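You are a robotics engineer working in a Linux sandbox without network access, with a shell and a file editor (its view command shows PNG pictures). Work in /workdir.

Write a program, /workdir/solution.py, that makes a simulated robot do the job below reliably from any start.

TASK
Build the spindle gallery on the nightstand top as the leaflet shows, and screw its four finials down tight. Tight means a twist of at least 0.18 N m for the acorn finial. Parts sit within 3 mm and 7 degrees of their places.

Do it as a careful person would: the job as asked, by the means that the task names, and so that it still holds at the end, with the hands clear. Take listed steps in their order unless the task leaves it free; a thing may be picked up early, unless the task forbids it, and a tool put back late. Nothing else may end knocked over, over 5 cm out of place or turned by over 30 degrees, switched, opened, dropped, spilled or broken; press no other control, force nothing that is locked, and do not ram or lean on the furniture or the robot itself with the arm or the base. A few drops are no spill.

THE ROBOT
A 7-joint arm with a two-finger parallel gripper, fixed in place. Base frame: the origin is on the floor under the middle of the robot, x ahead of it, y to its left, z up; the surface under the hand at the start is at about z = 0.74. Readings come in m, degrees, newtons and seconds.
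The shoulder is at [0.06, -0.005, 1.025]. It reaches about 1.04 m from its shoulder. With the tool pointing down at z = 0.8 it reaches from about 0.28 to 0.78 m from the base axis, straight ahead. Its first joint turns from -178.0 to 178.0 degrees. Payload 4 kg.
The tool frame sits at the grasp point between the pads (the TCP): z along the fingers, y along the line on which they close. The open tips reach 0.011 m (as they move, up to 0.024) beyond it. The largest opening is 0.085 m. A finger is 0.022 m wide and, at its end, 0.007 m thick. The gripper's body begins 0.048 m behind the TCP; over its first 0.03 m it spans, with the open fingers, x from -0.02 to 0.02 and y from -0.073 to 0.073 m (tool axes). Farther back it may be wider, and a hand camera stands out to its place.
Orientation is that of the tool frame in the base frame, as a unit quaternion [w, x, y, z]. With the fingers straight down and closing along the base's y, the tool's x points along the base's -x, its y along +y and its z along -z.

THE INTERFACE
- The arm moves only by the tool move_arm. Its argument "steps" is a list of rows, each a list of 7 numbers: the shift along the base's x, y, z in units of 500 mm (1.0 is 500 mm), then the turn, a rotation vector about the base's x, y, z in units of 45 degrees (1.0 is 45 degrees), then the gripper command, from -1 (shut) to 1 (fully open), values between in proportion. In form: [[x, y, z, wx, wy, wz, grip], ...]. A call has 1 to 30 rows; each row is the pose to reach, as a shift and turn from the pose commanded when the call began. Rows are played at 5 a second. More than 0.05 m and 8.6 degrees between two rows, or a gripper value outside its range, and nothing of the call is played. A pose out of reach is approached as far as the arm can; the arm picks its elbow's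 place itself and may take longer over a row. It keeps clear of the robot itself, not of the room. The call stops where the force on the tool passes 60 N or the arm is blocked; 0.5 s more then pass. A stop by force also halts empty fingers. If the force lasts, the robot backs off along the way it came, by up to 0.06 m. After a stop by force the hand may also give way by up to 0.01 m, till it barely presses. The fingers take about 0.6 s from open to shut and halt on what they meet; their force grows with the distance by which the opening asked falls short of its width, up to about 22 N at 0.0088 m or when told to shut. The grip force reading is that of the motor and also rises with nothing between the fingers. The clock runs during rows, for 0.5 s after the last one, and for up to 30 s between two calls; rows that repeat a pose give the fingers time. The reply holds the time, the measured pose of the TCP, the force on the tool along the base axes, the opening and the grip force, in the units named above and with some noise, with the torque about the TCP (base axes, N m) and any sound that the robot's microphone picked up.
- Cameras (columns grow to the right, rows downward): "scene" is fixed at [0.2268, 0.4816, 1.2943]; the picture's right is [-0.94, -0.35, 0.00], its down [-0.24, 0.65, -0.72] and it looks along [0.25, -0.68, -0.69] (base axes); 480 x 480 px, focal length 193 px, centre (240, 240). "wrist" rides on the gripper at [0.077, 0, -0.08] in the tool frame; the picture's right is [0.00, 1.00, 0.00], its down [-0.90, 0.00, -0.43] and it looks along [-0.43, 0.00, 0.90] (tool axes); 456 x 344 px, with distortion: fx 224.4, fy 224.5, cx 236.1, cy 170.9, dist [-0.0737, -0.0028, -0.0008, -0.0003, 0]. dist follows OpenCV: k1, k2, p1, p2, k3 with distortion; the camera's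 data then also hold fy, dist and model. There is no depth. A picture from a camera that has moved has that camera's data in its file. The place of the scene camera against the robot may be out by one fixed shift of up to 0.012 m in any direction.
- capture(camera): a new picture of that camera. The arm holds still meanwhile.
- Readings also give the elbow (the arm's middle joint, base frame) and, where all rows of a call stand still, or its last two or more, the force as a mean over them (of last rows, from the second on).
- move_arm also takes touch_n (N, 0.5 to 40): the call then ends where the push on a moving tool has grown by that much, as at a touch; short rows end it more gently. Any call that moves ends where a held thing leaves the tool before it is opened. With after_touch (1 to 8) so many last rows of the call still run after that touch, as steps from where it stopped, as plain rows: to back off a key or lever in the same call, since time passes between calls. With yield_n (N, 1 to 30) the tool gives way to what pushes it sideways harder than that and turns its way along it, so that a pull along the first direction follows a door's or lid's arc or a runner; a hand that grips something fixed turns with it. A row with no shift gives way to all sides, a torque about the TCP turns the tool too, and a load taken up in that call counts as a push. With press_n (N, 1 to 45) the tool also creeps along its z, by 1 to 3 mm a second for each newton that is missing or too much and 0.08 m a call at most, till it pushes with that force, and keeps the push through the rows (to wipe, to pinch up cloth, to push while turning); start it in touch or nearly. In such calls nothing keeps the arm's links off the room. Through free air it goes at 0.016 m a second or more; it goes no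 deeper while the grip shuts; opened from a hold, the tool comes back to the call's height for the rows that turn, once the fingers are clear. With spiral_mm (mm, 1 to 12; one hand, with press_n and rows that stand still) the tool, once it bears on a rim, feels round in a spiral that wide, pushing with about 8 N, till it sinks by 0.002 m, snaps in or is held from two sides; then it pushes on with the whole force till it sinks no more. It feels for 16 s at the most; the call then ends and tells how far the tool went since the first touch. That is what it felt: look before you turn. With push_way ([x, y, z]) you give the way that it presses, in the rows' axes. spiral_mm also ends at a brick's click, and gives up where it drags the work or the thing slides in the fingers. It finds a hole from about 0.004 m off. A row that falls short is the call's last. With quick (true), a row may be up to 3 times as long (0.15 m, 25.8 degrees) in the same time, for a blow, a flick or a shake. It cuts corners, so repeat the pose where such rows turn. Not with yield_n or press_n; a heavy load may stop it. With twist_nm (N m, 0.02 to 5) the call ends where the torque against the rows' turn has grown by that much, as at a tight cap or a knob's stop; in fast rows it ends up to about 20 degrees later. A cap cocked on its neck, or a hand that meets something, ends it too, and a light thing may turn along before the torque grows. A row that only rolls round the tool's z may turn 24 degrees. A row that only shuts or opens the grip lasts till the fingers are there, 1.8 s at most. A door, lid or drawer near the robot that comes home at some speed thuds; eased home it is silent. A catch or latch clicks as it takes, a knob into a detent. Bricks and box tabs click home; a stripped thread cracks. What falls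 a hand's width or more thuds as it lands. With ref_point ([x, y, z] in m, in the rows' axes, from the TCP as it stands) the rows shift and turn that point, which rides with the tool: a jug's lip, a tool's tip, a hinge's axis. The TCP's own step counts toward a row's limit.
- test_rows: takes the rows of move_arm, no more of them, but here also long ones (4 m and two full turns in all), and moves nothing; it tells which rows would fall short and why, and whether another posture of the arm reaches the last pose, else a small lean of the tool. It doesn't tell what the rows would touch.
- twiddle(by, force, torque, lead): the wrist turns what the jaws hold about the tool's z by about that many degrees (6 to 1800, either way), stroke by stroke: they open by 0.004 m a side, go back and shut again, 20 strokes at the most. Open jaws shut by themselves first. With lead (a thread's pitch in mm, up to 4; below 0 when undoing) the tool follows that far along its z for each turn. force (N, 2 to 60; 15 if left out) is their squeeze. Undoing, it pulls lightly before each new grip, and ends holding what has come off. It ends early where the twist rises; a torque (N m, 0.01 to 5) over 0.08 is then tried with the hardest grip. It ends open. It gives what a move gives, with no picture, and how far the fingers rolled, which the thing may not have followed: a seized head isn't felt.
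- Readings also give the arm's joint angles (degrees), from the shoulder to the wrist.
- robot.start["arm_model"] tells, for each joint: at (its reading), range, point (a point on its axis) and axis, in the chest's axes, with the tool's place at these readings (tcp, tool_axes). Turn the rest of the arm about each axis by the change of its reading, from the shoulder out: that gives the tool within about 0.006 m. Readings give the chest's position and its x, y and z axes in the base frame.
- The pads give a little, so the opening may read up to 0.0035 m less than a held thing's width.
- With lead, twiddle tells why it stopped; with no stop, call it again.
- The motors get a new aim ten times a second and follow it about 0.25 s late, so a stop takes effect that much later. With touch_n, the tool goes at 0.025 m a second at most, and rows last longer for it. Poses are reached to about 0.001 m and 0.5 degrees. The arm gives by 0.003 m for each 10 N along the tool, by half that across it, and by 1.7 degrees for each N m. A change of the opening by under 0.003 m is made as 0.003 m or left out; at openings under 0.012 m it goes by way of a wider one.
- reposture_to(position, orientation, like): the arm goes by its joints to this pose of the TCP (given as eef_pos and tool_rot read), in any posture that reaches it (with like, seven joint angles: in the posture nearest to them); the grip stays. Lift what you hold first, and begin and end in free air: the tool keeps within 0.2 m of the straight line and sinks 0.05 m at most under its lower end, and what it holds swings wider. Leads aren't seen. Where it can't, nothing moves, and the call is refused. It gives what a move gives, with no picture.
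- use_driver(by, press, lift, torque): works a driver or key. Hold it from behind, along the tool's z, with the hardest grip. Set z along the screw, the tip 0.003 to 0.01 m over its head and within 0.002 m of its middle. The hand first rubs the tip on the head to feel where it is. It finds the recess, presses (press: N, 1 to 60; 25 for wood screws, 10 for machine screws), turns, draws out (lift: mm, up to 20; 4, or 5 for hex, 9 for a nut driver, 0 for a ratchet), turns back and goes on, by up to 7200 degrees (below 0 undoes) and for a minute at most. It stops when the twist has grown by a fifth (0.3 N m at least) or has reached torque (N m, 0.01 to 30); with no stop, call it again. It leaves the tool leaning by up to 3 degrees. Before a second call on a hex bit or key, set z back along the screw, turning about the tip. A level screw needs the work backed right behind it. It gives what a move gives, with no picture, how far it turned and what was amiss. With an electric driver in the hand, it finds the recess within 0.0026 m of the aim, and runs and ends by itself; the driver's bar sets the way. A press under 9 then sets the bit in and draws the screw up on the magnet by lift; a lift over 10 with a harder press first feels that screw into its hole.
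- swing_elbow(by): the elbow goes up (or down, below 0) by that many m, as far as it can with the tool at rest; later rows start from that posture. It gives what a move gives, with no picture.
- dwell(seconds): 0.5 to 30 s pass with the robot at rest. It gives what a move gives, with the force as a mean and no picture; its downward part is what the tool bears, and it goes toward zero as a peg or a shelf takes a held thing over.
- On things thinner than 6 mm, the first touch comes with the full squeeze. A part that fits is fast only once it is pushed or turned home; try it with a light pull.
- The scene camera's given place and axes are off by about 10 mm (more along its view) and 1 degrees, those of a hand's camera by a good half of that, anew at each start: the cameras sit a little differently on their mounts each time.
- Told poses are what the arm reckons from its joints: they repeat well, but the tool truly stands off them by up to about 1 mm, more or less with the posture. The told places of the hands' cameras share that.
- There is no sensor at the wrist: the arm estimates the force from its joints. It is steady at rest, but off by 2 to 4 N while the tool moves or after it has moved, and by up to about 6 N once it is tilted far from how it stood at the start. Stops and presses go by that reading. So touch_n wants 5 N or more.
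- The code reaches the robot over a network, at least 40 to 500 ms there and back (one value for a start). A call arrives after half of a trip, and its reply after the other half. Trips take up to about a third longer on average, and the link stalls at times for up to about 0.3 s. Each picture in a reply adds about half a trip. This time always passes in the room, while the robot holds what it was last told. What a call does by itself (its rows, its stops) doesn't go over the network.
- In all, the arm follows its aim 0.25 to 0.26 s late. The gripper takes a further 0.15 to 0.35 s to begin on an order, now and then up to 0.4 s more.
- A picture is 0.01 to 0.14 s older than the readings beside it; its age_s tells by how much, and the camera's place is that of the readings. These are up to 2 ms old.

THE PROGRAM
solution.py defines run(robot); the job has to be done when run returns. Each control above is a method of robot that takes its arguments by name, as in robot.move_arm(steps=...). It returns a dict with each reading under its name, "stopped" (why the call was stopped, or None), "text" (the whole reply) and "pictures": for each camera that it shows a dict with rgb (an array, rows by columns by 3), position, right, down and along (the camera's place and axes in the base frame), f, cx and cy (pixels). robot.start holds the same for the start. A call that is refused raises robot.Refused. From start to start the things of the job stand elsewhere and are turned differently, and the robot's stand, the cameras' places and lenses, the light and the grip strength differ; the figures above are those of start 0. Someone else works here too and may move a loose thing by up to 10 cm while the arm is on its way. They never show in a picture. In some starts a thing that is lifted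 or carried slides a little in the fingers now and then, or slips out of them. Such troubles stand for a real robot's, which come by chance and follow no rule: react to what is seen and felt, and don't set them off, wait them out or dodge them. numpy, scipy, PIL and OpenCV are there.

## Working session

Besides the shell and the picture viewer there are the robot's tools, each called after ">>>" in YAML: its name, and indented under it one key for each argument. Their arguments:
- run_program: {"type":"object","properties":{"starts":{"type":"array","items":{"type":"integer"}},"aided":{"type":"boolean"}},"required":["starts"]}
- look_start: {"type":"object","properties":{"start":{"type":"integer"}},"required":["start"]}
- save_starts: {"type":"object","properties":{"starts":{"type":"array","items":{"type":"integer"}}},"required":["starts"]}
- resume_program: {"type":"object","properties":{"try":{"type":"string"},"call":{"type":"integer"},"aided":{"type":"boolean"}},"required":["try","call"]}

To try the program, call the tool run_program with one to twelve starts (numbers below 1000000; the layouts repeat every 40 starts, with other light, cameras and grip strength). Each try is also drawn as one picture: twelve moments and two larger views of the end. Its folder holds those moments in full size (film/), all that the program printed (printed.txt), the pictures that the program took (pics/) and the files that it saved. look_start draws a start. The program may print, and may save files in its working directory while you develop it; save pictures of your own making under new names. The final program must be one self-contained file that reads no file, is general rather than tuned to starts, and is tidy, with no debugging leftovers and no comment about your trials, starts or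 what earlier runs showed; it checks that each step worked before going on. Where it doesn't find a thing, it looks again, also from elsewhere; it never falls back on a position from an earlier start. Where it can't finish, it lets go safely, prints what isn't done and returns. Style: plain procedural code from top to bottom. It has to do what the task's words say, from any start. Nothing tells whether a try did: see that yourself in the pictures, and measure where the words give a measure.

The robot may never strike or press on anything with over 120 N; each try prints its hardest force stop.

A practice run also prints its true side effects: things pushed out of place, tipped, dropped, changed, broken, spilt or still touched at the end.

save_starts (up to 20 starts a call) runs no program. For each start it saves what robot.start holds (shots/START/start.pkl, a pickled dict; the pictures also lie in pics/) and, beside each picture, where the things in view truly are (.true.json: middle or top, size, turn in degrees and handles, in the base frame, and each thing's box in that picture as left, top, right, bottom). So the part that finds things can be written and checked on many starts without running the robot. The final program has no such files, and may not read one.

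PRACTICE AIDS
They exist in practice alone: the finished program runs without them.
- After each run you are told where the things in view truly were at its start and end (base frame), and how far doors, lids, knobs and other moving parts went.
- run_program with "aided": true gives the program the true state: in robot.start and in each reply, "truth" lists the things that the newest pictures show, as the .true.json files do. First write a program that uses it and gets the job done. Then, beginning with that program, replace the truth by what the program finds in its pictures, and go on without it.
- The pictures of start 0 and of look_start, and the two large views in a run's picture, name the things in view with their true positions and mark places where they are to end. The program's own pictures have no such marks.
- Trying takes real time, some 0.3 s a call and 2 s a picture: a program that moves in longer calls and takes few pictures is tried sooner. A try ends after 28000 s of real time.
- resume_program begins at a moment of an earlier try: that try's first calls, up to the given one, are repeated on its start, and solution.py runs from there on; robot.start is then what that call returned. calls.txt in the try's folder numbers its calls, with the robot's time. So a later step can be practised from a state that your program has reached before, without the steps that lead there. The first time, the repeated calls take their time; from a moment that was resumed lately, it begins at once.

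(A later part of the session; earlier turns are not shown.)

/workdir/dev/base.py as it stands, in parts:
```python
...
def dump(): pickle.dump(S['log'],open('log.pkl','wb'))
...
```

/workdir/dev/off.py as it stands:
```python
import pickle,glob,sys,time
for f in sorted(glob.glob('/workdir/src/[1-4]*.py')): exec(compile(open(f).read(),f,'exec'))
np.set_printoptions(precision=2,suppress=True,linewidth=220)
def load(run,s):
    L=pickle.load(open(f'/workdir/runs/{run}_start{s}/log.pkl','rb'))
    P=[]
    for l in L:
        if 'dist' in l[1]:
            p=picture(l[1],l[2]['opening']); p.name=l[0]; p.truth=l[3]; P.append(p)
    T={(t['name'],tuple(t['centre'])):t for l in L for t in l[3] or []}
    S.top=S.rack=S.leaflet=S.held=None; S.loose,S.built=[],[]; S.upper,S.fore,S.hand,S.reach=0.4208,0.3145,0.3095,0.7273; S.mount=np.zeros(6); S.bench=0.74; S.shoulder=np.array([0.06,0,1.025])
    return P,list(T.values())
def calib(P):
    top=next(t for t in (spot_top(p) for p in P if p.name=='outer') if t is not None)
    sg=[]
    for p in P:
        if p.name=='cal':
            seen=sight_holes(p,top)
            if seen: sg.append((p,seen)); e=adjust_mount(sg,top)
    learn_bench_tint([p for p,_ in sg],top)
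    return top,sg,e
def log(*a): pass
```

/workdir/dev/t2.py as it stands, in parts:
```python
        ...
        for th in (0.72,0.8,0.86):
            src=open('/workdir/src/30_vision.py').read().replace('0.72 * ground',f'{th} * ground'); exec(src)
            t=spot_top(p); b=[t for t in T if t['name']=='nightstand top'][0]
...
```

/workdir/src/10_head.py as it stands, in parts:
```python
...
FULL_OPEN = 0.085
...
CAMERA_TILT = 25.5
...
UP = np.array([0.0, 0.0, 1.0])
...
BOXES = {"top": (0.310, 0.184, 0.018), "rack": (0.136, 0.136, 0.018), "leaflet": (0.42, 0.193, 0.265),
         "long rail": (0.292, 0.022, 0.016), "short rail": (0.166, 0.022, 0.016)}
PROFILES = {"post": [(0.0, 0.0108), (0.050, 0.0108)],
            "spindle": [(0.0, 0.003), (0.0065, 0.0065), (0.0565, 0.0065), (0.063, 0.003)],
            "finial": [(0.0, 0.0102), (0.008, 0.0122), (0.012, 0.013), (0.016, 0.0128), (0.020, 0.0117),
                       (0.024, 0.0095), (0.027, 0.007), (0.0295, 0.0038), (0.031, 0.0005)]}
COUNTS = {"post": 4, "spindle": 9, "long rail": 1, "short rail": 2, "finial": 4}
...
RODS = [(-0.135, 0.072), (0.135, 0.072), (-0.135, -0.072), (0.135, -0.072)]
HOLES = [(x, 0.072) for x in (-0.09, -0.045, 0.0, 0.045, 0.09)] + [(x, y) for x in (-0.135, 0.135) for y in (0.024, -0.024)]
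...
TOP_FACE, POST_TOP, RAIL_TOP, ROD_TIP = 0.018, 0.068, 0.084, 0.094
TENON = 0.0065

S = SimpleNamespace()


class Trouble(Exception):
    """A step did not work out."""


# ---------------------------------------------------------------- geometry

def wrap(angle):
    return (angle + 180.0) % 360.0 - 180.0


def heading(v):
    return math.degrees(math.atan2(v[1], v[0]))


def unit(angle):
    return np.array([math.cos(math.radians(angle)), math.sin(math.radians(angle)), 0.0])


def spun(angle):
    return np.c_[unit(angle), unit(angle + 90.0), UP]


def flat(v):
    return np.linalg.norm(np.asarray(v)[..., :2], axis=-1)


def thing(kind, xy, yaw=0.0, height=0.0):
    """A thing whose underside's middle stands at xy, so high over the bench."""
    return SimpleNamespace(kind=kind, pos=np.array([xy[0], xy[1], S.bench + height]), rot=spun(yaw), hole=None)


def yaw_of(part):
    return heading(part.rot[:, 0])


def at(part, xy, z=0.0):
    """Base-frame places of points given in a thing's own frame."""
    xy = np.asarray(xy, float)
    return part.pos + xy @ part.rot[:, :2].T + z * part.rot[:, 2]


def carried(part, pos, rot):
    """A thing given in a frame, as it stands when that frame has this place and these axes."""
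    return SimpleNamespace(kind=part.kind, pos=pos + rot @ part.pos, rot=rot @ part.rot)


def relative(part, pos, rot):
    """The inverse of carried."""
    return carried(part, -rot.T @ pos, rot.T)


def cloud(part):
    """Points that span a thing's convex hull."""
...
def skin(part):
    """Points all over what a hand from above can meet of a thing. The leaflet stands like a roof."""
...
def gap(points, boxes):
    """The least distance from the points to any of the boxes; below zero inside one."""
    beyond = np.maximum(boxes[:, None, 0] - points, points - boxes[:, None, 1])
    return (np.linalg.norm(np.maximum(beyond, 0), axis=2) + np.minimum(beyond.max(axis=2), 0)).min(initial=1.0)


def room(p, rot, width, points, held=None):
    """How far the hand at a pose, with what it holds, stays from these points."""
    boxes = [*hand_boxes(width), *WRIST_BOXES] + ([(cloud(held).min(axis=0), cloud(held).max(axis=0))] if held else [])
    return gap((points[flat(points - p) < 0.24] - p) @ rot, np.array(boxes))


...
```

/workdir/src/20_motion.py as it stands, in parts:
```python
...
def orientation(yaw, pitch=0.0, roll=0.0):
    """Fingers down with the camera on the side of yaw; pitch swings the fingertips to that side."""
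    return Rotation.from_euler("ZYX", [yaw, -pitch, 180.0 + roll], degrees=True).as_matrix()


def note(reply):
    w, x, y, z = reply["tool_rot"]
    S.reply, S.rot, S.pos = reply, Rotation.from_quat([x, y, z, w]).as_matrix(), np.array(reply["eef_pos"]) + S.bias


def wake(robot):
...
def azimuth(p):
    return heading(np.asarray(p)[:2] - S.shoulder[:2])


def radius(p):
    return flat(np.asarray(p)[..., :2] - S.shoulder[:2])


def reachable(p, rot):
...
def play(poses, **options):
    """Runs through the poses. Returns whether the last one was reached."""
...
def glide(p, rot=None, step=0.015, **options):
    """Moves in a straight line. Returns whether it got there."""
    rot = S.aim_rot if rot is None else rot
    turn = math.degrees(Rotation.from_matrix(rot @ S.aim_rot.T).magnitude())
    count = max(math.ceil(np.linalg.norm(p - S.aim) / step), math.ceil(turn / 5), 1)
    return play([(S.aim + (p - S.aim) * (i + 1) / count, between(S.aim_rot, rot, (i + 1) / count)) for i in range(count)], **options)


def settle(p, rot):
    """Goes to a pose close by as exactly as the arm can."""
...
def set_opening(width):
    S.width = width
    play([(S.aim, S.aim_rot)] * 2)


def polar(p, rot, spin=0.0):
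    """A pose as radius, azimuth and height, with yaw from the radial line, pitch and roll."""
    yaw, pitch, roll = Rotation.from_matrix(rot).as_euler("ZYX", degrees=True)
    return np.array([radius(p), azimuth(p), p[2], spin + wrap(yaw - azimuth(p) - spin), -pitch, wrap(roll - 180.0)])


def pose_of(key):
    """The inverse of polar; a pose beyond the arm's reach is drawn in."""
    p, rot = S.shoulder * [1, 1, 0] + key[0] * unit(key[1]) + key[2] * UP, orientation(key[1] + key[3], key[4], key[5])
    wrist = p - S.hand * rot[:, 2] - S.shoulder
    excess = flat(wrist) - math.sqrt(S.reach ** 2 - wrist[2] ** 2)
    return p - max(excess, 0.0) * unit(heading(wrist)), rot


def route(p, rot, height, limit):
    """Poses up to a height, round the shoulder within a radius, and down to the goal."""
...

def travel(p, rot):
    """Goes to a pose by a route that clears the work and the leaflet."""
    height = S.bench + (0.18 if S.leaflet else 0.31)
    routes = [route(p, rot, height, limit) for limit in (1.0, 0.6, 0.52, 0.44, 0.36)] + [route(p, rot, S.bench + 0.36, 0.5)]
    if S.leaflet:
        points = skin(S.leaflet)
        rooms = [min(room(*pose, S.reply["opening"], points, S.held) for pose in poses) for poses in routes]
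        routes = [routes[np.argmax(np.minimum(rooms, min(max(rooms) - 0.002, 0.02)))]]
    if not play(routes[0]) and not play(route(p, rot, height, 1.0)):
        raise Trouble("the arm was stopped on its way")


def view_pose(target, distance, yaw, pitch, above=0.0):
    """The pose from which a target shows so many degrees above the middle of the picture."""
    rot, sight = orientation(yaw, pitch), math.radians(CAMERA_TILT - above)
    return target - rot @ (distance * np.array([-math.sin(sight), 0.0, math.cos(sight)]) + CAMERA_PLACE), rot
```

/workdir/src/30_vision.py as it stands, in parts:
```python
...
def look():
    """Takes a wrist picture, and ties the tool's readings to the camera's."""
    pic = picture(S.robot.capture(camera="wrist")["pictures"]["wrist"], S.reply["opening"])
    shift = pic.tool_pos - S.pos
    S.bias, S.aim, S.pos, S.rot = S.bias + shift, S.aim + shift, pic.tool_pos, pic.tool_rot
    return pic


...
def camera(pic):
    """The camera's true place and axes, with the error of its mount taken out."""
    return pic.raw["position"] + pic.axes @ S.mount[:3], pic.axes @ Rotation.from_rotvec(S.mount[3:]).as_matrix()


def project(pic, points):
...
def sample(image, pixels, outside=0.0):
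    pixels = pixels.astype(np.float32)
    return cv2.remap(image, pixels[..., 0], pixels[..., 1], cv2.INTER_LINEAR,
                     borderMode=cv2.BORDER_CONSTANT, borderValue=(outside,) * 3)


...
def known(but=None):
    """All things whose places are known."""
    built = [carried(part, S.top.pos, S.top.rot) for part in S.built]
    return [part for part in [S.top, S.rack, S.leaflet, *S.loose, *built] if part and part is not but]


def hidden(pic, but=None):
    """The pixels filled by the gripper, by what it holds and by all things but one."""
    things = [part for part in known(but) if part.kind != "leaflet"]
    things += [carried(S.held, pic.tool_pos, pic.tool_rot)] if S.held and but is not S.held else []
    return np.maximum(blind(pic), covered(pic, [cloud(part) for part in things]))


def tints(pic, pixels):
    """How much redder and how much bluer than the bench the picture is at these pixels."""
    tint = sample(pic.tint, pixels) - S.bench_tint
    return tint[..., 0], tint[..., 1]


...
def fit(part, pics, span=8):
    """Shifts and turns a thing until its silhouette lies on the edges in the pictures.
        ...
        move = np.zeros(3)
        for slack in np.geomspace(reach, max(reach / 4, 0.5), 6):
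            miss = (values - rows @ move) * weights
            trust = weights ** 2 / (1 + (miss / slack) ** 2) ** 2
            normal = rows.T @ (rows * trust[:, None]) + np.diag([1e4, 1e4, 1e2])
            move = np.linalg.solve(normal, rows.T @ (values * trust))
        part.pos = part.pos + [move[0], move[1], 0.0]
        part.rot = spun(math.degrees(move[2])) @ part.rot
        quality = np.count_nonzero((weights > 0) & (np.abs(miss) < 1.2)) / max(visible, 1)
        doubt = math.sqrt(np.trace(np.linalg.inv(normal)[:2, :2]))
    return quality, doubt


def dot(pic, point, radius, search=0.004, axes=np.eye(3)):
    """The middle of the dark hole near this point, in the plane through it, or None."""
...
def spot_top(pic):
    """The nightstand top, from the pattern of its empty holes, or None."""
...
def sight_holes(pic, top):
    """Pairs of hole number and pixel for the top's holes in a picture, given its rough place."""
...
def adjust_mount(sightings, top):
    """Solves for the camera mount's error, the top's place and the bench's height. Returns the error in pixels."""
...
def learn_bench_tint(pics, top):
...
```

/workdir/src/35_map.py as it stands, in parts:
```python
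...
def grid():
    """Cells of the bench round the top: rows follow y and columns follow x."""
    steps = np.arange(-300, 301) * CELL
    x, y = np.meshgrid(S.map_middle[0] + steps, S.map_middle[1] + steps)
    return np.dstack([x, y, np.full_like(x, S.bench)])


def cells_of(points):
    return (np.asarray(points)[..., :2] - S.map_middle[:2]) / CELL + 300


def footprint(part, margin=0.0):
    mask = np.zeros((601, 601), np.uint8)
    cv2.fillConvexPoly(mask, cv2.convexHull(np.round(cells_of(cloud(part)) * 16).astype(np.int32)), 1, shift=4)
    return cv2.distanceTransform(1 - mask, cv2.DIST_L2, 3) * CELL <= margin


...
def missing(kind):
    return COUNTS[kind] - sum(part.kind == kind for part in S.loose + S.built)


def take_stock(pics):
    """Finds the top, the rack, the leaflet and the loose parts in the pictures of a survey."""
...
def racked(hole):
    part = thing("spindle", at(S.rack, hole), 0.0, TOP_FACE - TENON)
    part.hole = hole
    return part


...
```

```bash
cd /workdir && python3 - <<'E'
v=open('src/30_vision.py').read()
v=v.replace("quality = np.count_nonzero((weights > 0) & (np.abs(miss) < 1.2)) / max(visible, 1)","quality = min(np.count_nonzero((weights > 0) & (np.abs(miss) < 1.2)) / max(visible, 1), 1.0)")
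open('src/30_vision.py','w').write(v)
h=open('src/10_head.py').read()
h=h.replace('''TENON = 0.0065
''','''TENON = 0.0065

# The leaflet's steps in their order: part, place, yaw and height. A short rail's x points to its notched end.
STEPS = ([("post", rod, 0.0, TOP_FACE) for rod in RODS] + [("spindle", hole, 0.0, TOP_FACE - TENON) for hole in HOLES]
         + [("long rail", (0.0, 0.072), 0.0, POST_TOP)] + [("short rail", (x, 0.0), 90.0, POST_TOP) for x in (-0.135, 0.135)]
         + [("finial", rod, 0.0, RAIL_TOP) for rod in RODS])

# For each part: its width, how high it is gripped, and how far above its seat it meets the rod's tip or the hole's rim.
WIDTHS = {"post": 0.0216, "spindle": 0.013, "long rail": 0.022, "short rail": 0.022, "finial": 0.026}
GRIP_HEIGHTS = {"post": 0.035, "spindle": 0.0435, "long rail": 0.0165, "short rail": 0.0165, "finial": 0.017}
ENTRIES = {"post": ROD_TIP - TOP_FACE, "spindle": TENON, "long rail": ROD_TIP - POST_TOP, "short rail": ROD_TIP - POST_TOP,
           "finial": ROD_TIP - RAIL_TOP}
''')
open('src/10_head.py','w').write(h)
E
cat > src/38_plan.py <<'E'


# ---------------------------------------------------------------- choosing grips

def grips(kind, steepest):
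    """The ways to hold a part, best first, each as the part in the tool frame."""
    rail = kind in BOXES
    alongs = {"long rail": (0.05, 0.065, 0.08, 0.1), "short rail": (0.0, 0.015, 0.03, 0.045)}.get(kind, (0.0,))
    for pitch in (0, 8, -8, 15, -15, 25, -25, 35, 45, 55):
        if abs(pitch) <= steepest:
            lowest = 0.0025 + 0.014 * math.cos(math.radians(pitch)) + 0.011 * abs(math.sin(math.radians(pitch)))
            for along in alongs:
                for yaw in (0, 180) if rail else (0,):
                    rot = orientation(yaw, pitch)
                    point = along * unit(yaw) + max(GRIP_HEIGHTS[kind], lowest) * UP
                    yield relative(thing(kind, (0, 0), 0, -S.bench), point - 0.01 * rot[:, 2], rot)


def tool_for(held, goal, spin=0.0, roll=0.0):
    """The tool's pose that brings what it holds onto a goal, spun about the upright."""
    rot = spun(spin) @ goal.rot @ held.rot.T
    p = goal.pos - rot @ held.pos
    rolled = Rotation.from_rotvec(roll * goal.rot[:, 0], degrees=True).as_matrix() @ rot
    return p + 0.01 * (rot[:, 2] - rolled[:, 2]), rolled


def best_way(held, goal, rise, points, rolls=(0.0,)):
    """The room, spin, roll and opening with which the hand best comes down to a goal from so high above, or None."""
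    spins = {"long rail": (0, 180), "short rail": (0,)}.get(held.kind, range(0, 360, 10))
    points = points[flat(points - goal.pos) < 0.3]
    ways = []
    for spin in spins:
        for roll in rolls:
            p, rot = tool_for(held, goal, spin, roll)
            if reachable(p, rot) and reachable(p + rise * UP, rot):
                cost = 0.003 * abs(polar(p, rot)[3] / 180) ** 2 + 0.0002 * abs(roll)
                near = points[flat(points - p) < 0.14 + 0.3 * flat(rot[:, 2])]
                for play_room in (0.007, 0.0045, 0.0025):
                    width = WIDTHS[held.kind] + 2 * play_room
                    free = min(room(p + up * UP, rot, width, near) for up in ((0.0, 0.02) if rot[2, 2] > -0.99 else (0.0,)))
                    ways.append((min(free, play_room + 0.001) - cost, free, spin, roll, width))
                    if free > play_room:
                        break
    return max(ways)[1:] if ways else None


def obstacles(but=None):
    return np.vstack([skin(part) for part in known(but)])


def choose_grip(part, goal, steepest=60):
    """A grip that suits both where a part is and its goal, with the way to take it; or None."""
    points = obstacles(part)
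    rolls = (0, 6, -6, 12, -12) if part.kind in BOXES else (0,)
    best, most = None, 0.0005
    for held in grips(part.kind, steepest):
        take = best_way(held, part, 0.04, points, rolls)
        put = take and take[0] > most and best_way(held, goal, ENTRIES[part.kind] + 0.012, points)
        if put and min(take[0], put[0]) > most:
            best, most = (held, take), min(take[0], put[0]) + 0.001
            if most > 0.0045:
                break
    return best


def free_places(part):
    """Clear places on the bench within easy reach, the nearest first."""
    clear = S.surface.copy()
    for other in known(part):
        clear &= ~footprint(other, 0.03 if other.kind == "leaflet" else 0.0)
    space = cv2.distanceTransform(np.pad(clear[1:-1, 1:-1], 1).astype(np.uint8), cv2.DIST_L2, 3) * CELL
    cells = grid()[::8, ::8][space[::8, ::8] > 0.055]
    cells = cells[(radius(cells) > 0.33) & (radius(cells) < 0.64)]
    for xy in cells[np.argsort(flat(cells - part.pos))]:
        for turn in (0, 30, -30, 60, -60, 90) if part.kind in BOXES else (0,):
            place = thing(part.kind, xy, yaw_of(part) + turn)
            cols, rows = np.clip(cells_of(skin(place)).astype(int), 0, 600).T
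            if space[rows, cols].min() > 0.04:
                yield place
E
cat > src/40_steps.py <<'E'


# ---------------------------------------------------------------- finding everything

def find_top():
    """Finds the nightstand top, and measures the camera's mount on its holes."""
    for turn in (20, 55, -15, 90, -50, 38, 3, 73, -85, 125, 20, 55):
        S.mount = np.zeros(6)
        travel(*pose_of([0.5, turn, S.bench + 0.33, 0, 30, 0]))
        top = spot_top(look())
        sightings = []
        for yaw, pitch in ((0, 25), (-75, 0), (-150, 0), (0, 0), (75, 0), (150, 0), (40, 15)) if top else ():
            p, rot = view_pose(at(top, (0, 0), TOP_FACE), 0.26 if pitch else 0.24, azimuth(top.pos) + yaw, pitch, 10)
            if reachable(p, rot):
                travel(p, rot, p[2])
                pic = look()
                seen = sight_holes(pic, top)
                if seen:
                    sightings.append((pic, seen))
                    error = adjust_mount(sightings, top)
        if len(sightings) >= 4 and error < 0.5:
            log("mount", S.mount * 1000, error, S.bench)
            learn_bench_tint([pic for pic, _ in sightings], top)
            S.top, S.home, S.map_middle = top, top.pos, top.pos
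            return
    raise Trouble("the nightstand top was not found")


def survey():
    """Looks the bench over; where parts are missing, again from other places."""
    S.width = S.width if S.held else FULL_OPEN
    for shift, outer, inner in ((0, 0.52, 0.36), (12, 0.58, 0.41), (-12, 0.46, 0.32)):
        middle = azimuth(S.top.pos) + shift
        keys = [[outer, middle + turn, S.bench + 0.33, 0, 32, 0] for turn in range(50, -76, -25)]
        keys += [[inner, middle + turn, S.bench + 0.31, 0, 12, 0] for turn in range(-70, 36, 35)]
        pics = []
        for key in keys:
            travel(*pose_of(key), key[2])
            pics.append(look())
        take_stock(pics)
        log("survey", {kind: missing(kind) for kind in COUNTS})
        if S.leaflet and not any(missing(kind) for kind in COUNTS):
            return


def sight(part, pic, span=10):
    """Corrects a thing's place from a picture if it shows well there. Returns whether it did."""
    pos, rot = part.pos, part.rot
    quality, doubt = fit(part, [pic], span)
    log("sight", part.kind, quality, doubt * 1000, (part.pos - pos) * 1000, wrap(yaw_of(part) - heading(rot[:, 0])))
    if quality < 0.6 or doubt > 0.001:
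        part.pos, part.rot = pos, rot
        return False
    return True


def notch_side(rail):
    """Whether a short rail's notch is at its own +x end (1) or at the other (-1), seen from beside it."""
    evidence = 0.0
    for distance, slant in ((0.2, 40), (0.26, 30), (0.2, 50)):
        for side in (1, -1):
            for yaw, above in ((yaw_of(rail) + 90 * side, slant - 15), (yaw_of(rail) + 90 * side, slant - 25), (yaw_of(rail) - 90 * side, 0)):
                pitch = CAMERA_TILT - above - slant if above else CAMERA_TILT + slant - 10
                p, rot = view_pose(rail.pos, distance, yaw, pitch, above or 10)
                if p[2] > S.bench + 0.12 and reachable(p, rot) and room(p, rot, FULL_OPEN, obstacles()) > 0.02:
                    travel(p, rot)
                    pic = look()
                    sight(rail, pic, 6)
                    toward = np.sign((camera(pic)[0] - rail.pos) @ rail.rot[:, 1])
                    spots = [[at(rail, (end * x, toward * 0.011), z) for x in (0.067, 0.072, 0.077) for z in (0.002, 0.004)] for end in (1, -1)]
                    pixels = project(pic, np.array(spots))
                    red = tints(pic, pixels)[0].mean(axis=1)
                    log("notch", distance, slant, side, pitch, red, sample(hidden(pic, rail), pixels, 1.0).max())
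                    if not sample(hidden(pic, rail), pixels, 1.0).any():
                        evidence += red[1] - red[0]
                    if abs(evidence) > 0.1:
                        return np.sign(evidence)
                    break
    if abs(evidence) < 0.04:
        raise Trouble("a short rail's notch is not to be seen")
    return np.sign(evidence)


# ---------------------------------------------------------------- handling

def hover(p, rot, low, high):
    """The highest pose within reach between these heights over p."""
    return next((p + up * UP for up in np.arange(high, low, -0.005) if reachable(p + up * UP, rot)), p + low * UP), rot


def take(part, held, way):
    """Looks at a part from just above, grips it and lifts it."""
    _, spin, roll, S.width = way
    travel(*hover(*tool_for(held, part, spin, roll), 0.04, 0.075))
    pic = look()
    if not sight(S.rack if part.hole else part, pic):
        raise Trouble(f"a {part.kind} is not where it was")
    for other in S.loose:
        other.pos = racked(other.hole).pos if other.hole else other.pos
    p, rot = tool_for(held, part, spin, roll)
    settle(p + 0.035 * UP, rot)
    if not glide(p, rot, 0.004, touch_n=7):
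        glide(S.aim + 0.04 * UP)
        raise Trouble(f"something is in the way at a {part.kind}")
    settle(p, rot)
    set_opening(0.0)
    S.loose.remove(part)
    log("gripped", part.kind, way, S.reply["opening"], (S.pos - p) * 1000)
    if abs(S.reply["opening"] - WIDTHS[part.kind] + 0.0005) > 0.003:
        set_opening(way[3])
        glide(S.aim + 0.04 * UP)
        raise Trouble(f"the grip missed a {part.kind}")
    S.held = relative(part, S.pos, S.rot)
    S.held.rot = held.rot if part.kind in BOXES else S.held.rot
    check_held(look())
    glide(S.aim + 0.012 * UP, step=0.004)
    glide(*hover(p, rot, 0.04, 0.075))


def check_held(pic):
    """Corrects where the held part sits in the fingers, from its hole."""
    part = carried(S.held, pic.tool_pos, pic.tool_rot)
    if part.kind in ("post", "long rail", "short rail"):
        toward = np.sign(S.held.rot[0, 0])
        hole = {"post": at(part, (0, 0), 0.05), "long rail": at(part, (toward * 0.135, 0), 0.008),
                "short rail": at(part, (toward * 0.072, 0), 0.016)}[part.kind]
        found = dot(pic, hole, 0.0033, 0.004, part.rot)
        log("in hand", None if found is None else (found - hole) @ pic.tool_rot * 1000, S.held.pos * 1000)
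        if found is not None and part.kind == "post":
            S.held.pos = S.held.pos + (found - hole) @ pic.tool_rot


def let_go(width):
    set_opening(width)
    S.held = None
    glide(*hover(S.aim, S.aim_rot, 0.02, 0.05), step=0.008)


def set_aside(part):
    """Moves a part to a clear place on the bench."""
    for _, place in zip(range(6), free_places(part)):
        grip = choose_grip(part, place)
        if grip:
            take(part, *grip)
            _, spin, _, width = best_way(S.held, place, 0.02, obstacles())
            p, rot = tool_for(S.held, place, spin)
            travel(p + 0.02 * UP, rot)
            glide(p - 0.004 * UP, rot, 0.001, touch_n=5)
            let_go(width)
            part.pos, part.rot = place.pos, spun(spin) @ place.rot
            S.loose.append(part)
            return
    raise Trouble(f"a {part.kind} cannot be gripped")


def goal_of(step):
    kind, xy, yaw, height = step
    return thing(kind, at(S.top, xy), yaw_of(S.top) + yaw, height)


def fetch(step):
    """Picks up a part for a step."""
    kind = step[0]
    for _ in range(3):
        parts = sorted((part for part in S.loose if part.kind == kind), key=lambda part: radius(part.pos))
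        if not parts:
            raise Trouble(f"no {kind} is to be found")
        for part in parts:
            if kind == "short rail" and notch_side(part) < 0:
                part.rot = spun(180) @ part.rot
            grip = choose_grip(part, goal_of(step), 0 if kind == "finial" else 45)
            if grip:
                return take(part, *grip)
        set_aside(parts[0])
    raise Trouble(f"no grip suits a {kind}")


PROBES = [(0.0, 0.0)] + [tuple(size * unit(a)[:2]) for size, count in ((0.0012, 6), (0.0023, 10)) for a in np.arange(count) * 360 / count]


def insert(step):
    """Lowers the held part onto its rods or into its hole. Returns the opening with which to let go."""
    kind, entry = step[0], ENTRIES[step[0]]
    way = best_way(S.held, goal_of(step), entry + 0.008, obstacles())
    if way is None:
        raise Trouble(f"a {kind}'s place is out of reach")
    _, spin, _, width = way
    travel(*hover(*tool_for(S.held, goal_of(step), spin), entry + 0.008, entry + 0.03))
    pic = look()
    check_held(pic)
    if not sight(S.top, pic):
        raise Trouble("the nightstand top is not where it was")
    log("holes", [((found - hole) @ S.top.rot * 1000)[:2] for hole in at(S.top, HOLES, TOP_FACE) if flat(hole - S.pos) < 0.1 for found in [dot(pic, hole, 0.004)] if found is not None])
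    p, rot = tool_for(S.held, goal_of(step), spin)
    depth = {"spindle": 0.0095, "finial": 0.008}.get(kind, 0.005)
    for probe in PROBES:
        above = p + rot[:, :2] @ probe * [1, 1, 0] + entry * UP
        settle(above + 0.003 * UP, rot)
        glide(S.aim + (above[2] - depth - S.aim[2]) * UP, rot, 0.001, touch_n=6)
        log("probe", np.array(probe) * 1000, (S.pos - above) * 1000, S.reply["stopped"], S.reply["wrist_force"])
        if S.pos[2] < above[2] - {"finial": 0.0023}.get(kind, 0.0035):
            break
        glide(S.aim + (above[2] + 0.003 - S.aim[2]) * UP)
    else:
        raise Trouble(f"a {kind} does not go on")
    if kind not in ("spindle", "finial"):
        glide(S.aim + (p[2] + 0.008 - S.aim[2]) * UP, rot, 0.003, touch_n=8)
        glide(S.aim + (p[2] - 0.004 - S.aim[2]) * UP, rot, 0.001, touch_n=7)
        log("seated", (S.pos - p) * 1000, S.reply["stopped"], S.reply["wrist_force"])
    look()
    return width


def screw_down():
    for _ in range(10):
        note(S.robot.twiddle(by=900, force=15, torque=0.25, lead=1.0))
        S.aim, S.aim_rot = S.pos, S.rot
        log("twiddle", S.pos * 1000, S.reply["stopped"], S.reply["joint angles"][6], S.reply["text"].split("\n")[-3:])
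        if S.reply["stopped"]:
            break
    S.width = S.reply["opening"]


def draw_near():
    """Pulls the top closer by a rod's tip until the upright hand reaches all four."""
    for _ in range(6):
        tips = at(S.top, RODS, ROD_TIP)
        limit = math.sqrt(S.reach ** 2 - (tips[0, 2] + 0.045 + S.hand - S.shoulder[2]) ** 2)
        if radius(tips).max() < limit:
            return
        points = obstacles(S.top)
        others = np.vstack([cloud(part) if part.kind in PROFILES else skin(part) for part in [S.rack, S.leaflet, *S.loose]])
        others = others[flat(others - S.top.pos) < 0.26] * [1, 1, 0]
        outline_box = np.array([((-0.155, -0.092, -1.0), (0.155, 0.092, 1.0))])
        least = min(gap((others - S.top.pos) @ S.top.rot, outline_box), 0.006) - 0.0005
        pulls = []
        for tip in tips[radius(tips) < limit]:
            arm = (tip - S.top.pos) * [1, 1, 0]
            for pull in (size * unit(way) for size in (0.008, 0.016, 0.024, 0.032) for way in range(0, 360, 15)):
                turn = np.cross(arm, pull)[2] / (0.096 ** 2 + arm @ arm)
                moved = thing("top", S.top.pos + pull - turn * np.cross(UP, arm), yaw_of(S.top) + math.degrees(turn))
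                if flat(moved.pos - S.home) < 0.04 and gap((others - moved.pos) @ moved.rot, outline_box) > least:
                    excess = max(radius(at(moved, RODS)).max(), limit - 0.005)
                    pulls.append((excess + 0.15 * flat(moved.pos - S.home) + 0.02 * abs(turn), tip, pull, moved))
        if not pulls:
            break
        _, tip, pull, moved = min(pulls, key=lambda choice: choice[0])
        log("pull", radius(tips), limit, pull * 1000)
        yaw = min((heading(pull) + 90, heading(pull) - 90), key=lambda a: abs(wrap(a - azimuth(tip))))
        p, rot = tip + 0.018 * UP, orientation(yaw)
        S.width = 0.022
        travel(*hover(p, rot, 0.02, 0.05))
        if glide(p, rot, 0.003, touch_n=6):
            set_opening(0.0)
            glide(p + pull, rot, 0.002, touch_n=25)
            log("pulled", (S.pos - p) * 1000, S.reply["stopped"], S.reply["wrist_force"], S.reply["opening"])
            S.top.pos, S.top.rot = moved.pos, moved.rot
        let_go(0.022)
        travel(*view_pose(at(S.top, (0, 0), TOP_FACE), 0.27, azimuth(S.top.pos), 15, 10))
        if not sight(S.top, look(), 16):
            survey()
    raise Trouble("the far rods stay out of reach")


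def build(step):
    kind, xy, yaw, height = step
    if kind == "finial":
        draw_near()
    fetch(step)
    width = insert(step)
    if kind == "finial":
        screw_down()
        width = S.width
    let_go(width)
    S.built.append(thing(kind, xy, yaw, height - S.bench))


def run(robot):
    wake(robot)
    try:
        find_top()
        survey()
        for step in STEPS:
            log("STEP", step, S.reply["clock"])
            for attempt in range(3):
                try:
                    build(step)
                    break
                except Trouble as trouble:
                    log("TROUBLE", trouble)
                    if S.held or attempt == 2:
                        raise
                    survey()
    except Trouble as trouble:
        print("Stopped:", trouble)
    travel(*pose_of([0.4, azimuth(S.pos), S.bench + 0.33, 0, 0, 0]))
E
python3 - <<'E'
m=open('/workdir/src/20_motion.py').read()
m=m.replace('''def travel(p, rot):
    """Goes to a pose by a route that clears the work and the leaflet."""
    height = S.bench + (0.18 if S.leaflet else 0.31)
    routes = [route(p, rot, height, limit) for limit in (1.0, 0.6, 0.52, 0.44, 0.36)] + [route(p, rot, S.bench + 0.36, 0.5)]
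    if S.leaflet:
        points = skin(S.leaflet)
        rooms = [min(room(*pose, S.reply["opening"], points, S.held) for pose in poses) for poses in routes]
        routes = [routes[np.argmax(np.minimum(rooms, min(max(rooms) - 0.002, 0.02)))]]
    if not play(routes[0]) and not play(route(p, rot, height, 1.0)):
        raise Trouble("the arm was stopped on its way")
''','''def travel(p, rot, height=0.0):
    """Goes to a pose by a route that clears the work and the leaflet."""
    points = skin(S.leaflet)[::3] if S.leaflet else np.zeros((0, 3))
    height = max(height, S.bench + 0.185)
    for _ in range(2):
        ends = min(room(*pose, S.reply["opening"], points, S.held) for pose in ((p, rot), (S.aim, S.aim_rot)))
        for level, limit in [(height, limit) for limit in (1.0, 0.6, 0.52, 0.44, 0.36)] + [(S.bench + 0.36, 0.5)]:
            poses = route(p, rot, level, limit)
            if all(room(*pose, S.reply["opening"], points, S.held) > min(ends - 0.002, 0.02) for pose in poses):
                break
        if play(poses):
            return
        log("travel stopped", S.reply["stopped"], (S.pos - p) * 1000, S.reply["joint angles"])
        if S.reply["stopped"]:
            break
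    raise Trouble("the arm was stopped on its way")
''')
open('/workdir/src/20_motion.py','w').write(m)
E
cat > dev/wrap.py <<'E'


import pickle, time, traceback
np.set_printoptions(precision=2, suppress=True, linewidth=220)
_LINES, _PICS, _N = [], [], [0]
def _fmt(a):
    if isinstance(a, (float, np.floating)): return '%.3g' % a if abs(a) < 100 else '%.1f' % a
    if isinstance(a, (list, tuple)): return '(' + ' '.join(_fmt(b) for b in a) + ')'
    return str(a)
def log(*a):
    _LINES.append('[c%d p%d] ' % (_N[0], len(_PICS) - 1) + ' '.join(_fmt(b) for b in a))
class _Robot:
    def __init__(self, robot): self.r = robot; self.start = robot.start; self.Refused = robot.Refused
    def __getattr__(self, name):
        def call(**k):
            r = getattr(self.r, name)(**k); _N[0] += 1
            if name == 'capture':
                raw = dict(r['pictures'][k['camera']]); ok, raw['png'] = cv2.imencode('.png', raw.pop('rgb'))
                import copy
                _PICS.append(dict(raw=raw, truth=r.get('truth'), opening=S.reply['opening'], call=_N[0], state=copy.deepcopy({n: v for n, v in vars(S).items() if n not in ('robot', 'reply', 'surface')})))
            elif r.get('stopped') and 'touch_n' not in k and name != 'twiddle': log('STOP', r['stopped'])
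            extra = [l for l in r.get('text', '').split('\n') if 'sound' in l or 'hear' in l or 'thud' in l or 'crack' in l or 'click' in l]
            if extra: log('SOUND', extra)
            return r
        return call
_run = run
def run(robot):
    t0 = time.process_time()
    try:
        _run(_Robot(robot))
    except Exception:
        log(traceback.format_exc()); print(traceback.format_exc()[-600:])
    log('END', S.reply['clock'], 'cpu', time.process_time() - t0)
    open('log.txt', 'w').write('\n'.join(_LINES) + '\n')
    pickle.dump(_PICS, open('pics.pkl', 'wb'))
    print(len(S.built), 'built;', sum('TROUBLE' in l for l in _LINES), 'troubles;', _LINES[-1])
E
cat > dev/build.py <<'E'
import sys,glob,re
src=''.join(open(f).read() for f in sorted(glob.glob('/workdir/src/[1-4]*.py')))
if len(sys.argv)>1 and sys.argv[1]=='final':
    src=''.join(l for l in src.splitlines(True) if not re.match(r'\s*log\(',l))
else:
    src+=open('/workdir/dev/wrap.py').read()
    for f in sys.argv[1:]: src+=open(f).read()
compile(src,'solution.py','exec')
open('/workdir/solution.py','w').write(src); print(len(src.splitlines()),'lines')
E
cat > dev/t4.py <<'E'
exec(open('/workdir/dev/off.py').read())
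for s in (1,3,5,6,10,11,12,25):
    P,T=load('015',s); top,sg,e=calib(P); S.map_middle=top.pos; S.top=top
    take_stock([p for p in P if p.name in('outer','inner')])
    t0=time.time(); out=[]
    for step in STEPS:
        g=goal_of(step); r=None
        for part in sorted((p for p in S.loose if p.kind==step[0]),key=lambda p:radius(p.pos)):
            r=choose_grip(part,g,45)
            if r: break
        if r:
            held,way=r; p,rot=tool_for(held,part,way[1],way[2]); k=polar(p,rot); put=best_way(held,g,ENTRIES[part.kind]+0.012,obstacles(part)); k2=polar(*tool_for(held,g,put[1]))
            out.append('%s p%.0f r%.0f y%.0f/%.0f c%.0f/%.0f'%(step[0][:2],k[4],k[5],k[3],k2[3],min(way[0]*1000,99),min(put[0]*1000,99)))
        else: out.append(step[0]+' FAIL')
        S.loose.remove(part); S.built.append(thing(step[0],step[1],step[2],step[3]-S.bench))
    print(s,'%.1fs'%(time.time()-t0),' | '.join(out))
E
python3 dev/build.py && python3 dev/t4.py
```

```text
1110 linesTraceback (most recent call last):
  File "/workdir/dev/t4.py", line 15, in <module>
    S.loose.remove(part); S.built.append(thing(step[0],step[1],step[2],step[3]-S.bench))
    ~~~~~~~~~~~~~~^^^^^^
ValueError: The truth value of an array with more than one element is ambiguous. Use a.any() or a.all()
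```

```bash
cd /workdir && sed -i 's/    S.loose.remove(part)$/    S.loose = [other for other in S.loose if other is not part]/' src/40_steps.py && sed -i 's/S.loose.remove(part);/S.loose=[o for o in S.loose if o is not part];/' dev/t4.py && python3 dev/build.py && python3 dev/t4.py; wc -l src/*
```

```text
1110 lines
1 4.7s po p8 r0 y-2/-5 c19/13 | po p-0 r0 y1/-3 c11/13 | po p-0 r0 y-4/-1 c14/13 | po p-0 r0 y1/-3 c34/13 | sp p-0 r0 y2/29 c10/12 | sp p-0 r0 y-1/22 c10/8 | sp p-0 r0 y5/26 c10/8 | sp p-0 r0 y2/30 c10/8 | sp p-0 r0 y-3/43 c10/12 | sp p-0 r0 y7/4 c10/14 | sp p8 r0 y-1/2 c14/12 | sp p8 r0 y4/-3 c15/21 | sp p8 r0 y2/-3 c21/19 | lo p-0 r0 y66/72 c26/12 | sh p-0 r0 y-15/-27 c35/16 | sh p-0 r0 y34/-3 c99/16 | fi p8 r0 y-3/-45 c28/4 | fi p-8 r0 y2/-43 c51/5 | fi p-0 r0 y-0/-31 c34/10 | fi p-0 r0 y-4/-3 c99/10
3 5.7s po p8 r0 y4/3 c11/13 | po p-0 r0 y-4/5 c32/13 | po p-0 r0 y-2/-3 c58/13 | po p-0 r0 y40/4 c8/13 | sp p-0 r0 y2/26 c10/12 | sp p-0 r0 y-1/20 c10/8 | sp p-0 r0 y5/23 c10/8 | sp p-0 r0 y2/27 c10/8 | sp p-0 r0 y-4/41 c10/12 | sp p-0 r0 y7/1 c11/14 | sp p8 r0 y-1/-1 c14/12 | sp p8 r0 y4/5 c15/21 | sp p8 r0 y2/4 c21/16 | lo p-0 r0 y60/69 c12/12 | sh p-0 r0 y88/-30 c99/16 | sh p-8 r-6 y-113/174 c9/12 | fi p8 r0 y-2/-47 c62/4 | fi p-8 r0 y2/-45 c29/5 | fi p-0 r0 y-2/-33 c42/10 | fi p-0 r0 y5/-6 c99/10
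5 7.0s po p8 r0 y-1/-4 c30/13 | po p-0 r0 y2/-3 c49/13 | po p8 r0 y6/2 c4/13 | po p35 r0 y-2/50 c35/13 | sp p-0 r0 y12/39 c10/12 | sp p-0 r0 y9/33 c10/8 | sp p-0 r0 y15/36 c10/8 | sp p-0 r0 y-4/-40 c13/8 | sp p-0 r0 y11/-46 c10/12 | sp p-0 r0 y17/5 c11/13 | sp p-0 r0 y-2/3 c13/19 | sp p-0 r0 y13/-2 c11/18 | sp p8 r0 y0/-1 c21/16 | lo p-0 r0 y70/82 c16/12 | sh p-0 r0 y26/-16 c24/16 | sh p-0 r0 y6/8 c12/16 | fi p8 r0 y-5/-34 c99/4 | fi p15 r0 y5/38 c51/5 | fi p15 r0 y4/-8 c16/8 | fi p15 r0 y2/-1 c99/8
6 5.0s po p-0 r0 y-1/2 c35/13 | po p-0 r0 y0/-4 c15/13 | po p8 r0 y-2/-0 c68/13 | po p15 r0 y4/-1 c32/13 | sp p-0 r0 y13/-42 c10/12 | sp p-0 r0 y9/-37 c10/8 | sp p-0 r0 y15/39 c10/8 | sp p-0 r0 y-4/35 c13/8 | sp p-0 r0 y11/40 c10/12 | sp p-0 r0 y17/1 c10/21 | sp p-0 r0 y-2/0 c13/21 | sp p-0 r0 y13/-3 c10/21 | sp p8 r0 y0/-2 c21/20 | lo p0 r0 y64/84 c27/12 | sh p-0 r0 y23/-169 c20/16 | sh p-0 r0 y28/168 c74/16 | fi p8 r0 y4/52 c13/5 | fi p8 r0 y-2/-54 c79/5 | fi p8 r0 y2/10 c60/9 | fi p15 r0 y-0/-1 c99/8
10 5.8s po p-0 r0 y-1/-0 c11/13 | po p-0 r0 y-2/-2 c10/13 | po p-0 r0 y-54/0 c8/13 | po p-0 r0 y-3/-3 c38/13 | sp p-0 r0 y1/24 c8/12 | sp p-0 r0 y5/18 c8/8 | sp p-0 r0 y-2/23 c8/8 | sp p-0 r0 y-2/27 c8/8 | sp p-0 r0 y2/43 c8/12 | sp p-0 r0 y-5/-3 c8/14 | sp p-0 r0 y5/4 c13/14 | sp p-0 r0 y-1/-3 c8/22 | sp p-0 r0 y2/-3 c22/22 | lo p-0 r0 y56/67 c4/12 | sh p-0 r0 y11/-35 c17/16 | sh p-0 r0 y115/-3 c60/16 | fi p-8 r0 y1/10 c16/5 | fi p-8 r0 y-4/-42 c22/5 | fi p-0 r0 y-3/-40 c99/10 | fi p-0 r0 y4/-3 c12/10
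11 5.9s po p-0 r0 y4/1 c72/13 | po p-0 r0 y-2/-0 c68/13 | po p-0 r0 y3/1 c47/13 | po p-0 r0 y-5/-1 c99/13 | sp p-0 r0 y1/25 c8/12 | sp p-0 r0 y5/19 c8/8 | sp p-0 r0 y-3/24 c8/8 | sp p-0 r0 y1/29 c8/8 | sp p-0 r0 y-1/44 c8/12 | sp p-0 r0 y-6/-2 c8/14 | sp p-0 r0 y5/-5 c13/16 | sp p-0 r0 y-2/-1 c8/22 | sp p-0 r0 y2/-1 c22/22 | lo p-0 r0 y62/69 c40/12 | sh p-0 r0 y-156/-33 c11/16 | sh p0 r-6 y-166/-1 c12/16 | fi p-8 r0 y-99/11 c6/5 | fi p-8 r0 y-60/-40 c15/5 | fi p-0 r0 y-5/-39 c57/10 | fi p-0 r0 y-2/-1 c99/10
12 5.1s po p-0 r0 y1/3 c23/13 | po p-0 r0 y-4/3 c30/13 | po p-0 r0 y1/-0 c24/13 | po p8 r0 y-2/-3 c57/13 | sp p-0 r0 y2/-42 c10/12 | sp p-0 r0 y-1/-37 c10/8 | sp p-0 r0 y5/38 c10/8 | sp p-0 r0 y2/33 c10/8 | sp p-0 r0 y-4/38 c11/12 | sp p-0 r0 y8/2 c10/21 | sp p-0 r0 y-1/1 c11/21 | sp p-0 r0 y5/4 c10/19 | sp p-0 r0 y2/-4 c22/21 | lo p-0 r0 y64/82 c17/12 | sh p-0 r0 y14/-169 c52/16 | sh p-0 r0 y-11/165 c7/16 | fi p8 r0 y3/53 c93/5 | fi p8 r0 y-4/-57 c32/5 | fi p-0 r0 y-3/10 c56/10 | fi p-0 r0 y-1/-13 c99/10
25 5.2s po p-0 r0 y-2/5 c10/13 | po p-0 r0 y-5/5 c20/13 | po p-0 r0 y1/-4 c13/13 | po p-0 r0 y0/2 c70/13 | sp p-0 r0 y-2/39 c8/12 | sp p-0 r0 y1/23 c8/8 | sp p-0 r0 y-5/18 c8/8 | sp p-0 r0 y5/13 c13/8 | sp p-0 r0 y-1/19 c8/12 | sp p-0 r0 y-7/-5 c8/22 | sp p-0 r0 y2/-4 c13/22 | sp p-0 r0 y-4/-2 c8/16 | sp p-0 r0 y-1/-0 c22/16 | lo p-0 r0 y46/63 c46/12 | sh p-0 r0 y-170/175 c60/16 | sh p-0 r12 y7/149 c11/16 | fi p8 r0 y2/35 c99/5 | fi p8 r0 y4/-75 c31/5 | fi p-0 r0 y-1/-4 c99/10 | fi p-0 r-0 y-96/-28 c10/10
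  148 src/10_head.py
  144 src/20_motion.py
  265 src/30_vision.py
  142 src/35_map.py
   79 src/38_plan.py
  296 src/40_steps.py
 1074 total
```

>>> run_program:
  starts: [10,25,5,12]
  aided: true

```text
start 10: the program ran to its end; ended at 758 s after 490 calls; force stops 0; side effects: none; picture: runs/017_start10/film.png
truly, at the start (base frame, m): nightstand top middle [0.484, 0.146, 0.787], turned -91.0 degrees; corner post middle [0.449, -0.039, 0.765], turned 164.0 degrees; corner post middle [0.321, 0.099, 0.765], turned -43.0 degrees; corner post middle [0.603, -0.165, 0.765], turned 18.0 degrees; corner post middle [0.389, -0.046, 0.765], turned -141.0 degrees; turned spindle middle [0.395, 0.47, 0.783], turned -90.0 degrees; turned spindle middle [0.395, 0.425, 0.783], turned -90.0 degrees; turned spindle middle [0.395, 0.38, 0.783], turned -90.0 degrees; turned spindle middle [0.44, 0.47, 0.783], turned -90.0 degrees; turned spindle middle [0.44, 0.425, 0.783], turned -90.0 degrees; turned spindle middle [0.44, 0.38, 0.783], turned -90.0 degrees; turned spindle middle [0.485, 0.47, 0.783], turned -90.0 degrees; turned spindle middle [0.485, 0.425, 0.783], turned -90.0 degrees; turned spindle middle [0.485, 0.38, 0.783], turned -90.0 degrees; long rail middle [0.362, 0.15, 0.748], turned -90.0 degrees; short rail middle [0.511, -0.089, 0.748], turned -180.0 degrees
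truly, at the end (base frame, m): nightstand top middle [0.483, 0.146, 0.787], turned -91.0 degrees; corner post middle [0.413, 0.282, 0.783], turned -97.0 degrees; corner post middle [0.557, 0.28, 0.783], turned -37.0 degrees; corner post middle [0.408, 0.012, 0.783], turned 36.0 degrees; corner post middle [0.552, 0.01, 0.783], turned -163.0 degrees; turned spindle middle [0.508, 0.28, 0.783], turned -111.0 degrees; turned spindle middle [0.554, 0.145, 0.783], turned -98.0 degrees; turned spindle middle [0.556, 0.235, 0.783], turned -91.0 degrees; turned spindle middle [0.504, 0.011, 0.783], turned -141.0 degrees; turned spindle middle [0.553, 0.055, 0.783], turned -91.0 degrees; turned spindle middle [0.555, 0.19, 0.783], turned -101.0 degrees; turned spindle middle [0.457, 0.012, 0.783], turned -140.0 degrees; turned spindle middle [0.461, 0.281, 0.783], turned -94.0 degrees; turned spindle middle [0.554, 0.1, 0.783], turned -95.0 degrees; long rail middle [0.362, 0.15, 0.748], turned -90.0 degrees; short rail middle [0.511, -0.089, 0.748], turned -180.0 degrees
Stopped: something is in the way at a long rail
13 built; 3 troubles; [c490 p92] END 758.4 cpu 38.9

start 25: the program ran to its end; ended at 228 s after 162 calls; force stops 0; side effects: gal post2 is still touched; picture: runs/017_start25/film.png
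truly, at the start (base frame, m): nightstand top middle [0.556, 0.216, 0.787], turned 95.0 degrees; corner post middle [0.6, -0.318, 0.765], turned -10.0 degrees; corner post middle [0.532, -0.044, 0.765], turned 75.0 degrees; corner post middle [0.57, -0.102, 0.765], turned -85.0 degrees; corner post middle [0.387, -0.049, 0.765], turned 170.0 degrees; turned spindle middle [0.395, 0.52, 0.783], turned -90.0 degrees; turned spindle middle [0.395, 0.475, 0.783], turned -90.0 degrees; turned spindle middle [0.395, 0.43, 0.783], turned -90.0 degrees; turned spindle middle [0.44, 0.52, 0.783], turned -90.0 degrees; turned spindle middle [0.44, 0.475, 0.783], turned -90.0 degrees; turned spindle middle [0.44, 0.43, 0.783], turned -90.0 degrees; turned spindle middle [0.485, 0.52, 0.783], turned -90.0 degrees; turned spindle middle [0.485, 0.475, 0.783], turned -90.0 degrees; turned spindle middle [0.485, 0.43, 0.783], turned -90.0 degrees; long rail middle [0.355, 0.235, 0.748], turned -90.0 degrees; short rail middle [0.481, 0.007, 0.748], turned 8.0 degrees
truly, at the end (base frame, m): nightstand top middle [0.557, 0.216, 0.787], turned 95.0 degrees; corner post middle [0.6, -0.318, 0.765], turned -10.0 degrees; corner post middle [0.475, 0.345, 0.783], turned 130.0 degrees; corner post middle [0.454, 0.061, 1.049], turned -65.0 degrees; corner post middle [0.496, 0.076, 0.783], turned -166.0 degrees; turned spindle middle [0.395, 0.52, 0.783], turned -90.0 degrees; turned spindle middle [0.395, 0.475, 0.783], turned -90.0 degrees; turned spindle middle [0.395, 0.43, 0.783], turned -90.0 degrees; turned spindle middle [0.44, 0.52, 0.783], turned -90.0 degrees; turned spindle middle [0.44, 0.475, 0.783], turned -90.0 degrees; turned spindle middle [0.44, 0.43, 0.783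], turned -90.0 degrees; turned spindle middle [0.485, 0.52, 0.783], turned -90.0 degrees; turned spindle middle [0.485, 0.475, 0.783], turned -90.0 degrees; turned spindle middle [0.485, 0.43, 0.783], turned -90.0 degrees; long rail middle [0.355, 0.235, 0.748], turned -90.0 degrees; short rail middle [0.481, 0.007, 0.748], turned 8.0 degrees
Stopped: a post does not go on
2 built; 1 troubles; [c162 p28] END 227.7 cpu 12

start 5: the program ran to its end; ended at 230 s after 150 calls; force stops 0; side effects: gal post3 is still touched; picture: runs/017_start5/film.png
truly, at the start (base frame, m): nightstand top middle [0.429, 0.506, 0.787], turned -40.0 degrees; corner post middle [0.467, 0.244, 0.765], turned 173.0 degrees; corner post middle [0.873, 0.336, 0.765], turned 161.0 degrees; corner post middle [0.674, 0.421, 0.765], turned 134.0 degrees; corner post middle [0.616, 0.177, 0.765], turned 109.0 degrees; turned spindle middle [0.123, 0.647, 0.783], turned -45.0 degrees; turned spindle middle [0.155, 0.615, 0.783], turned -45.0 degrees; turned spindle middle [0.187, 0.583, 0.783], turned -45.0 degrees; turned spindle middle [0.155, 0.679, 0.783], turned -45.0 degrees; turned spindle middle [0.187, 0.647, 0.783], turned -45.0 degrees; turned spindle middle [0.219, 0.615, 0.783], turned -45.0 degrees; turned spindle middle [0.187, 0.711, 0.783], turned -45.0 degrees; turned spindle middle [0.219, 0.679, 0.783], turned -45.0 degrees; turned spindle middle [0.251, 0.647, 0.783], turned -45.0 degrees; long rail middle [0.32, 0.403, 0.748], turned 132.0 degrees; short rail middle [0.58, 0.355, 0.748], turned 41.0 degrees
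truly, at the end (base frame, m): nightstand top middle [0.429, 0.506, 0.787], turned -40.0 degrees; corner post middle [0.372, 0.648, 0.783], turned -157.0 degrees; corner post middle [0.873, 0.336, 0.765], turned 161.0 degrees; corner post middle [0.674, 0.421, 0.765], turned 134.0 degrees; corner post middle [0.352, 0.269, 1.05], turned 130.0 degrees; turned spindle middle [0.123, 0.647, 0.783], turned -45.0 degrees; turned spindle middle [0.155, 0.615, 0.783], turned -45.0 degrees; turned spindle middle [0.187, 0.583, 0.783], turned -45.0 degrees; turned spindle middle [0.155, 0.679, 0.783], turned -45.0 degrees; turned spindle middle [0.187, 0.647, 0.783], turned -45.0 degrees; turned spindle middle [0.219, 0.615, 0.783], turned -45.0 degrees; turned spindle middle [0.187, 0.711, 0.783], turned -45.0 degrees; turned spindle middle [0.219, 0.679, 0.783], turned -45.0 degrees; turned spindle middle [0.251, 0.647, 0.783], turned -45.0 degrees; long rail middle [0.32, 0.403, 0.748], turned 132.0 degrees; short rail middle [0.58, 0.355, 0.748], turned 41.0 degrees
Stopped: a post does not go on
1 built; 1 troubles; [c150 p24] END 229.9 cpu 10.7

start 12: the program ran to its end; ended at 327 s after 208 calls; force stops 0; side effects: gal post2 is still touched; picture: runs/017_start12/film.png
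truly, at the start (base frame, m): nightstand top middle [0.336, 0.509, 0.787], turned 150.0 degrees; corner post middle [0.346, 0.227, 0.765], turned -132.0 degrees; corner post middle [0.682, 0.339, 0.765], turned -106.0 degrees; corner post middle [0.733, 0.273, 0.765], turned -42.0 degrees; corner post middle [0.422, 0.245, 0.765], turned 111.0 degrees; turned spindle middle [0.017, 0.612, 0.783], turned -45.0 degrees; turned spindle middle [0.049, 0.58, 0.783], turned -45.0 degrees; turned spindle middle [0.081, 0.548, 0.783], turned -45.0 degrees; turned spindle middle [0.049, 0.643, 0.783], turned -45.0 degrees; turned spindle middle [0.081, 0.612, 0.783], turned -45.0 degrees; turned spindle middle [0.113, 0.58, 0.783], turned -45.0 degrees; turned spindle middle [0.081, 0.675, 0.783], turned -45.0 degrees; turned spindle middle [0.113, 0.644, 0.783], turned -45.0 degrees; turned spindle middle [0.145, 0.612, 0.783], turned -45.0 degrees; long rail middle [0.222, 0.379, 0.748], turned -44.0 degrees; short rail middle [0.526, 0.377, 0.748], turned 28.0 degrees
truly, at the end (base frame, m): nightstand top middle [0.336, 0.51, 0.787], turned 150.0 degrees; corner post middle [0.416, 0.38, 0.783], turned -125.0 degrees; corner post middle [0.489, 0.504, 0.783], turned -92.0 degrees; corner post middle [0.174, 0.381, 1.049], turned 9.0 degrees; corner post middle [0.184, 0.516, 0.783], turned 160.0 degrees; turned spindle middle [0.017, 0.612, 0.783], turned -45.0 degrees; turned spindle middle [0.049, 0.58, 0.783], turned -45.0 degrees; turned spindle middle [0.081, 0.548, 0.783], turned -45.0 degrees; turned spindle middle [0.049, 0.643, 0.783], turned -45.0 degrees; turned spindle middle [0.081, 0.612, 0.783], turned -45.0 degrees; turned spindle middle [0.113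, 0.58, 0.783], turned -45.0 degrees; turned spindle middle [0.081, 0.675, 0.783], turned -45.0 degrees; turned spindle middle [0.113, 0.644, 0.783], turned -45.0 degrees; turned spindle middle [0.145, 0.612, 0.783], turned -45.0 degrees; long rail middle [0.222, 0.379, 0.748], turned -44.0 degrees; short rail middle [0.526, 0.377, 0.748], turned 28.0 degrees
Stopped: a post does not go on
3 built; 1 troubles; [c208 p32] END 326.9 cpu 12.2
```

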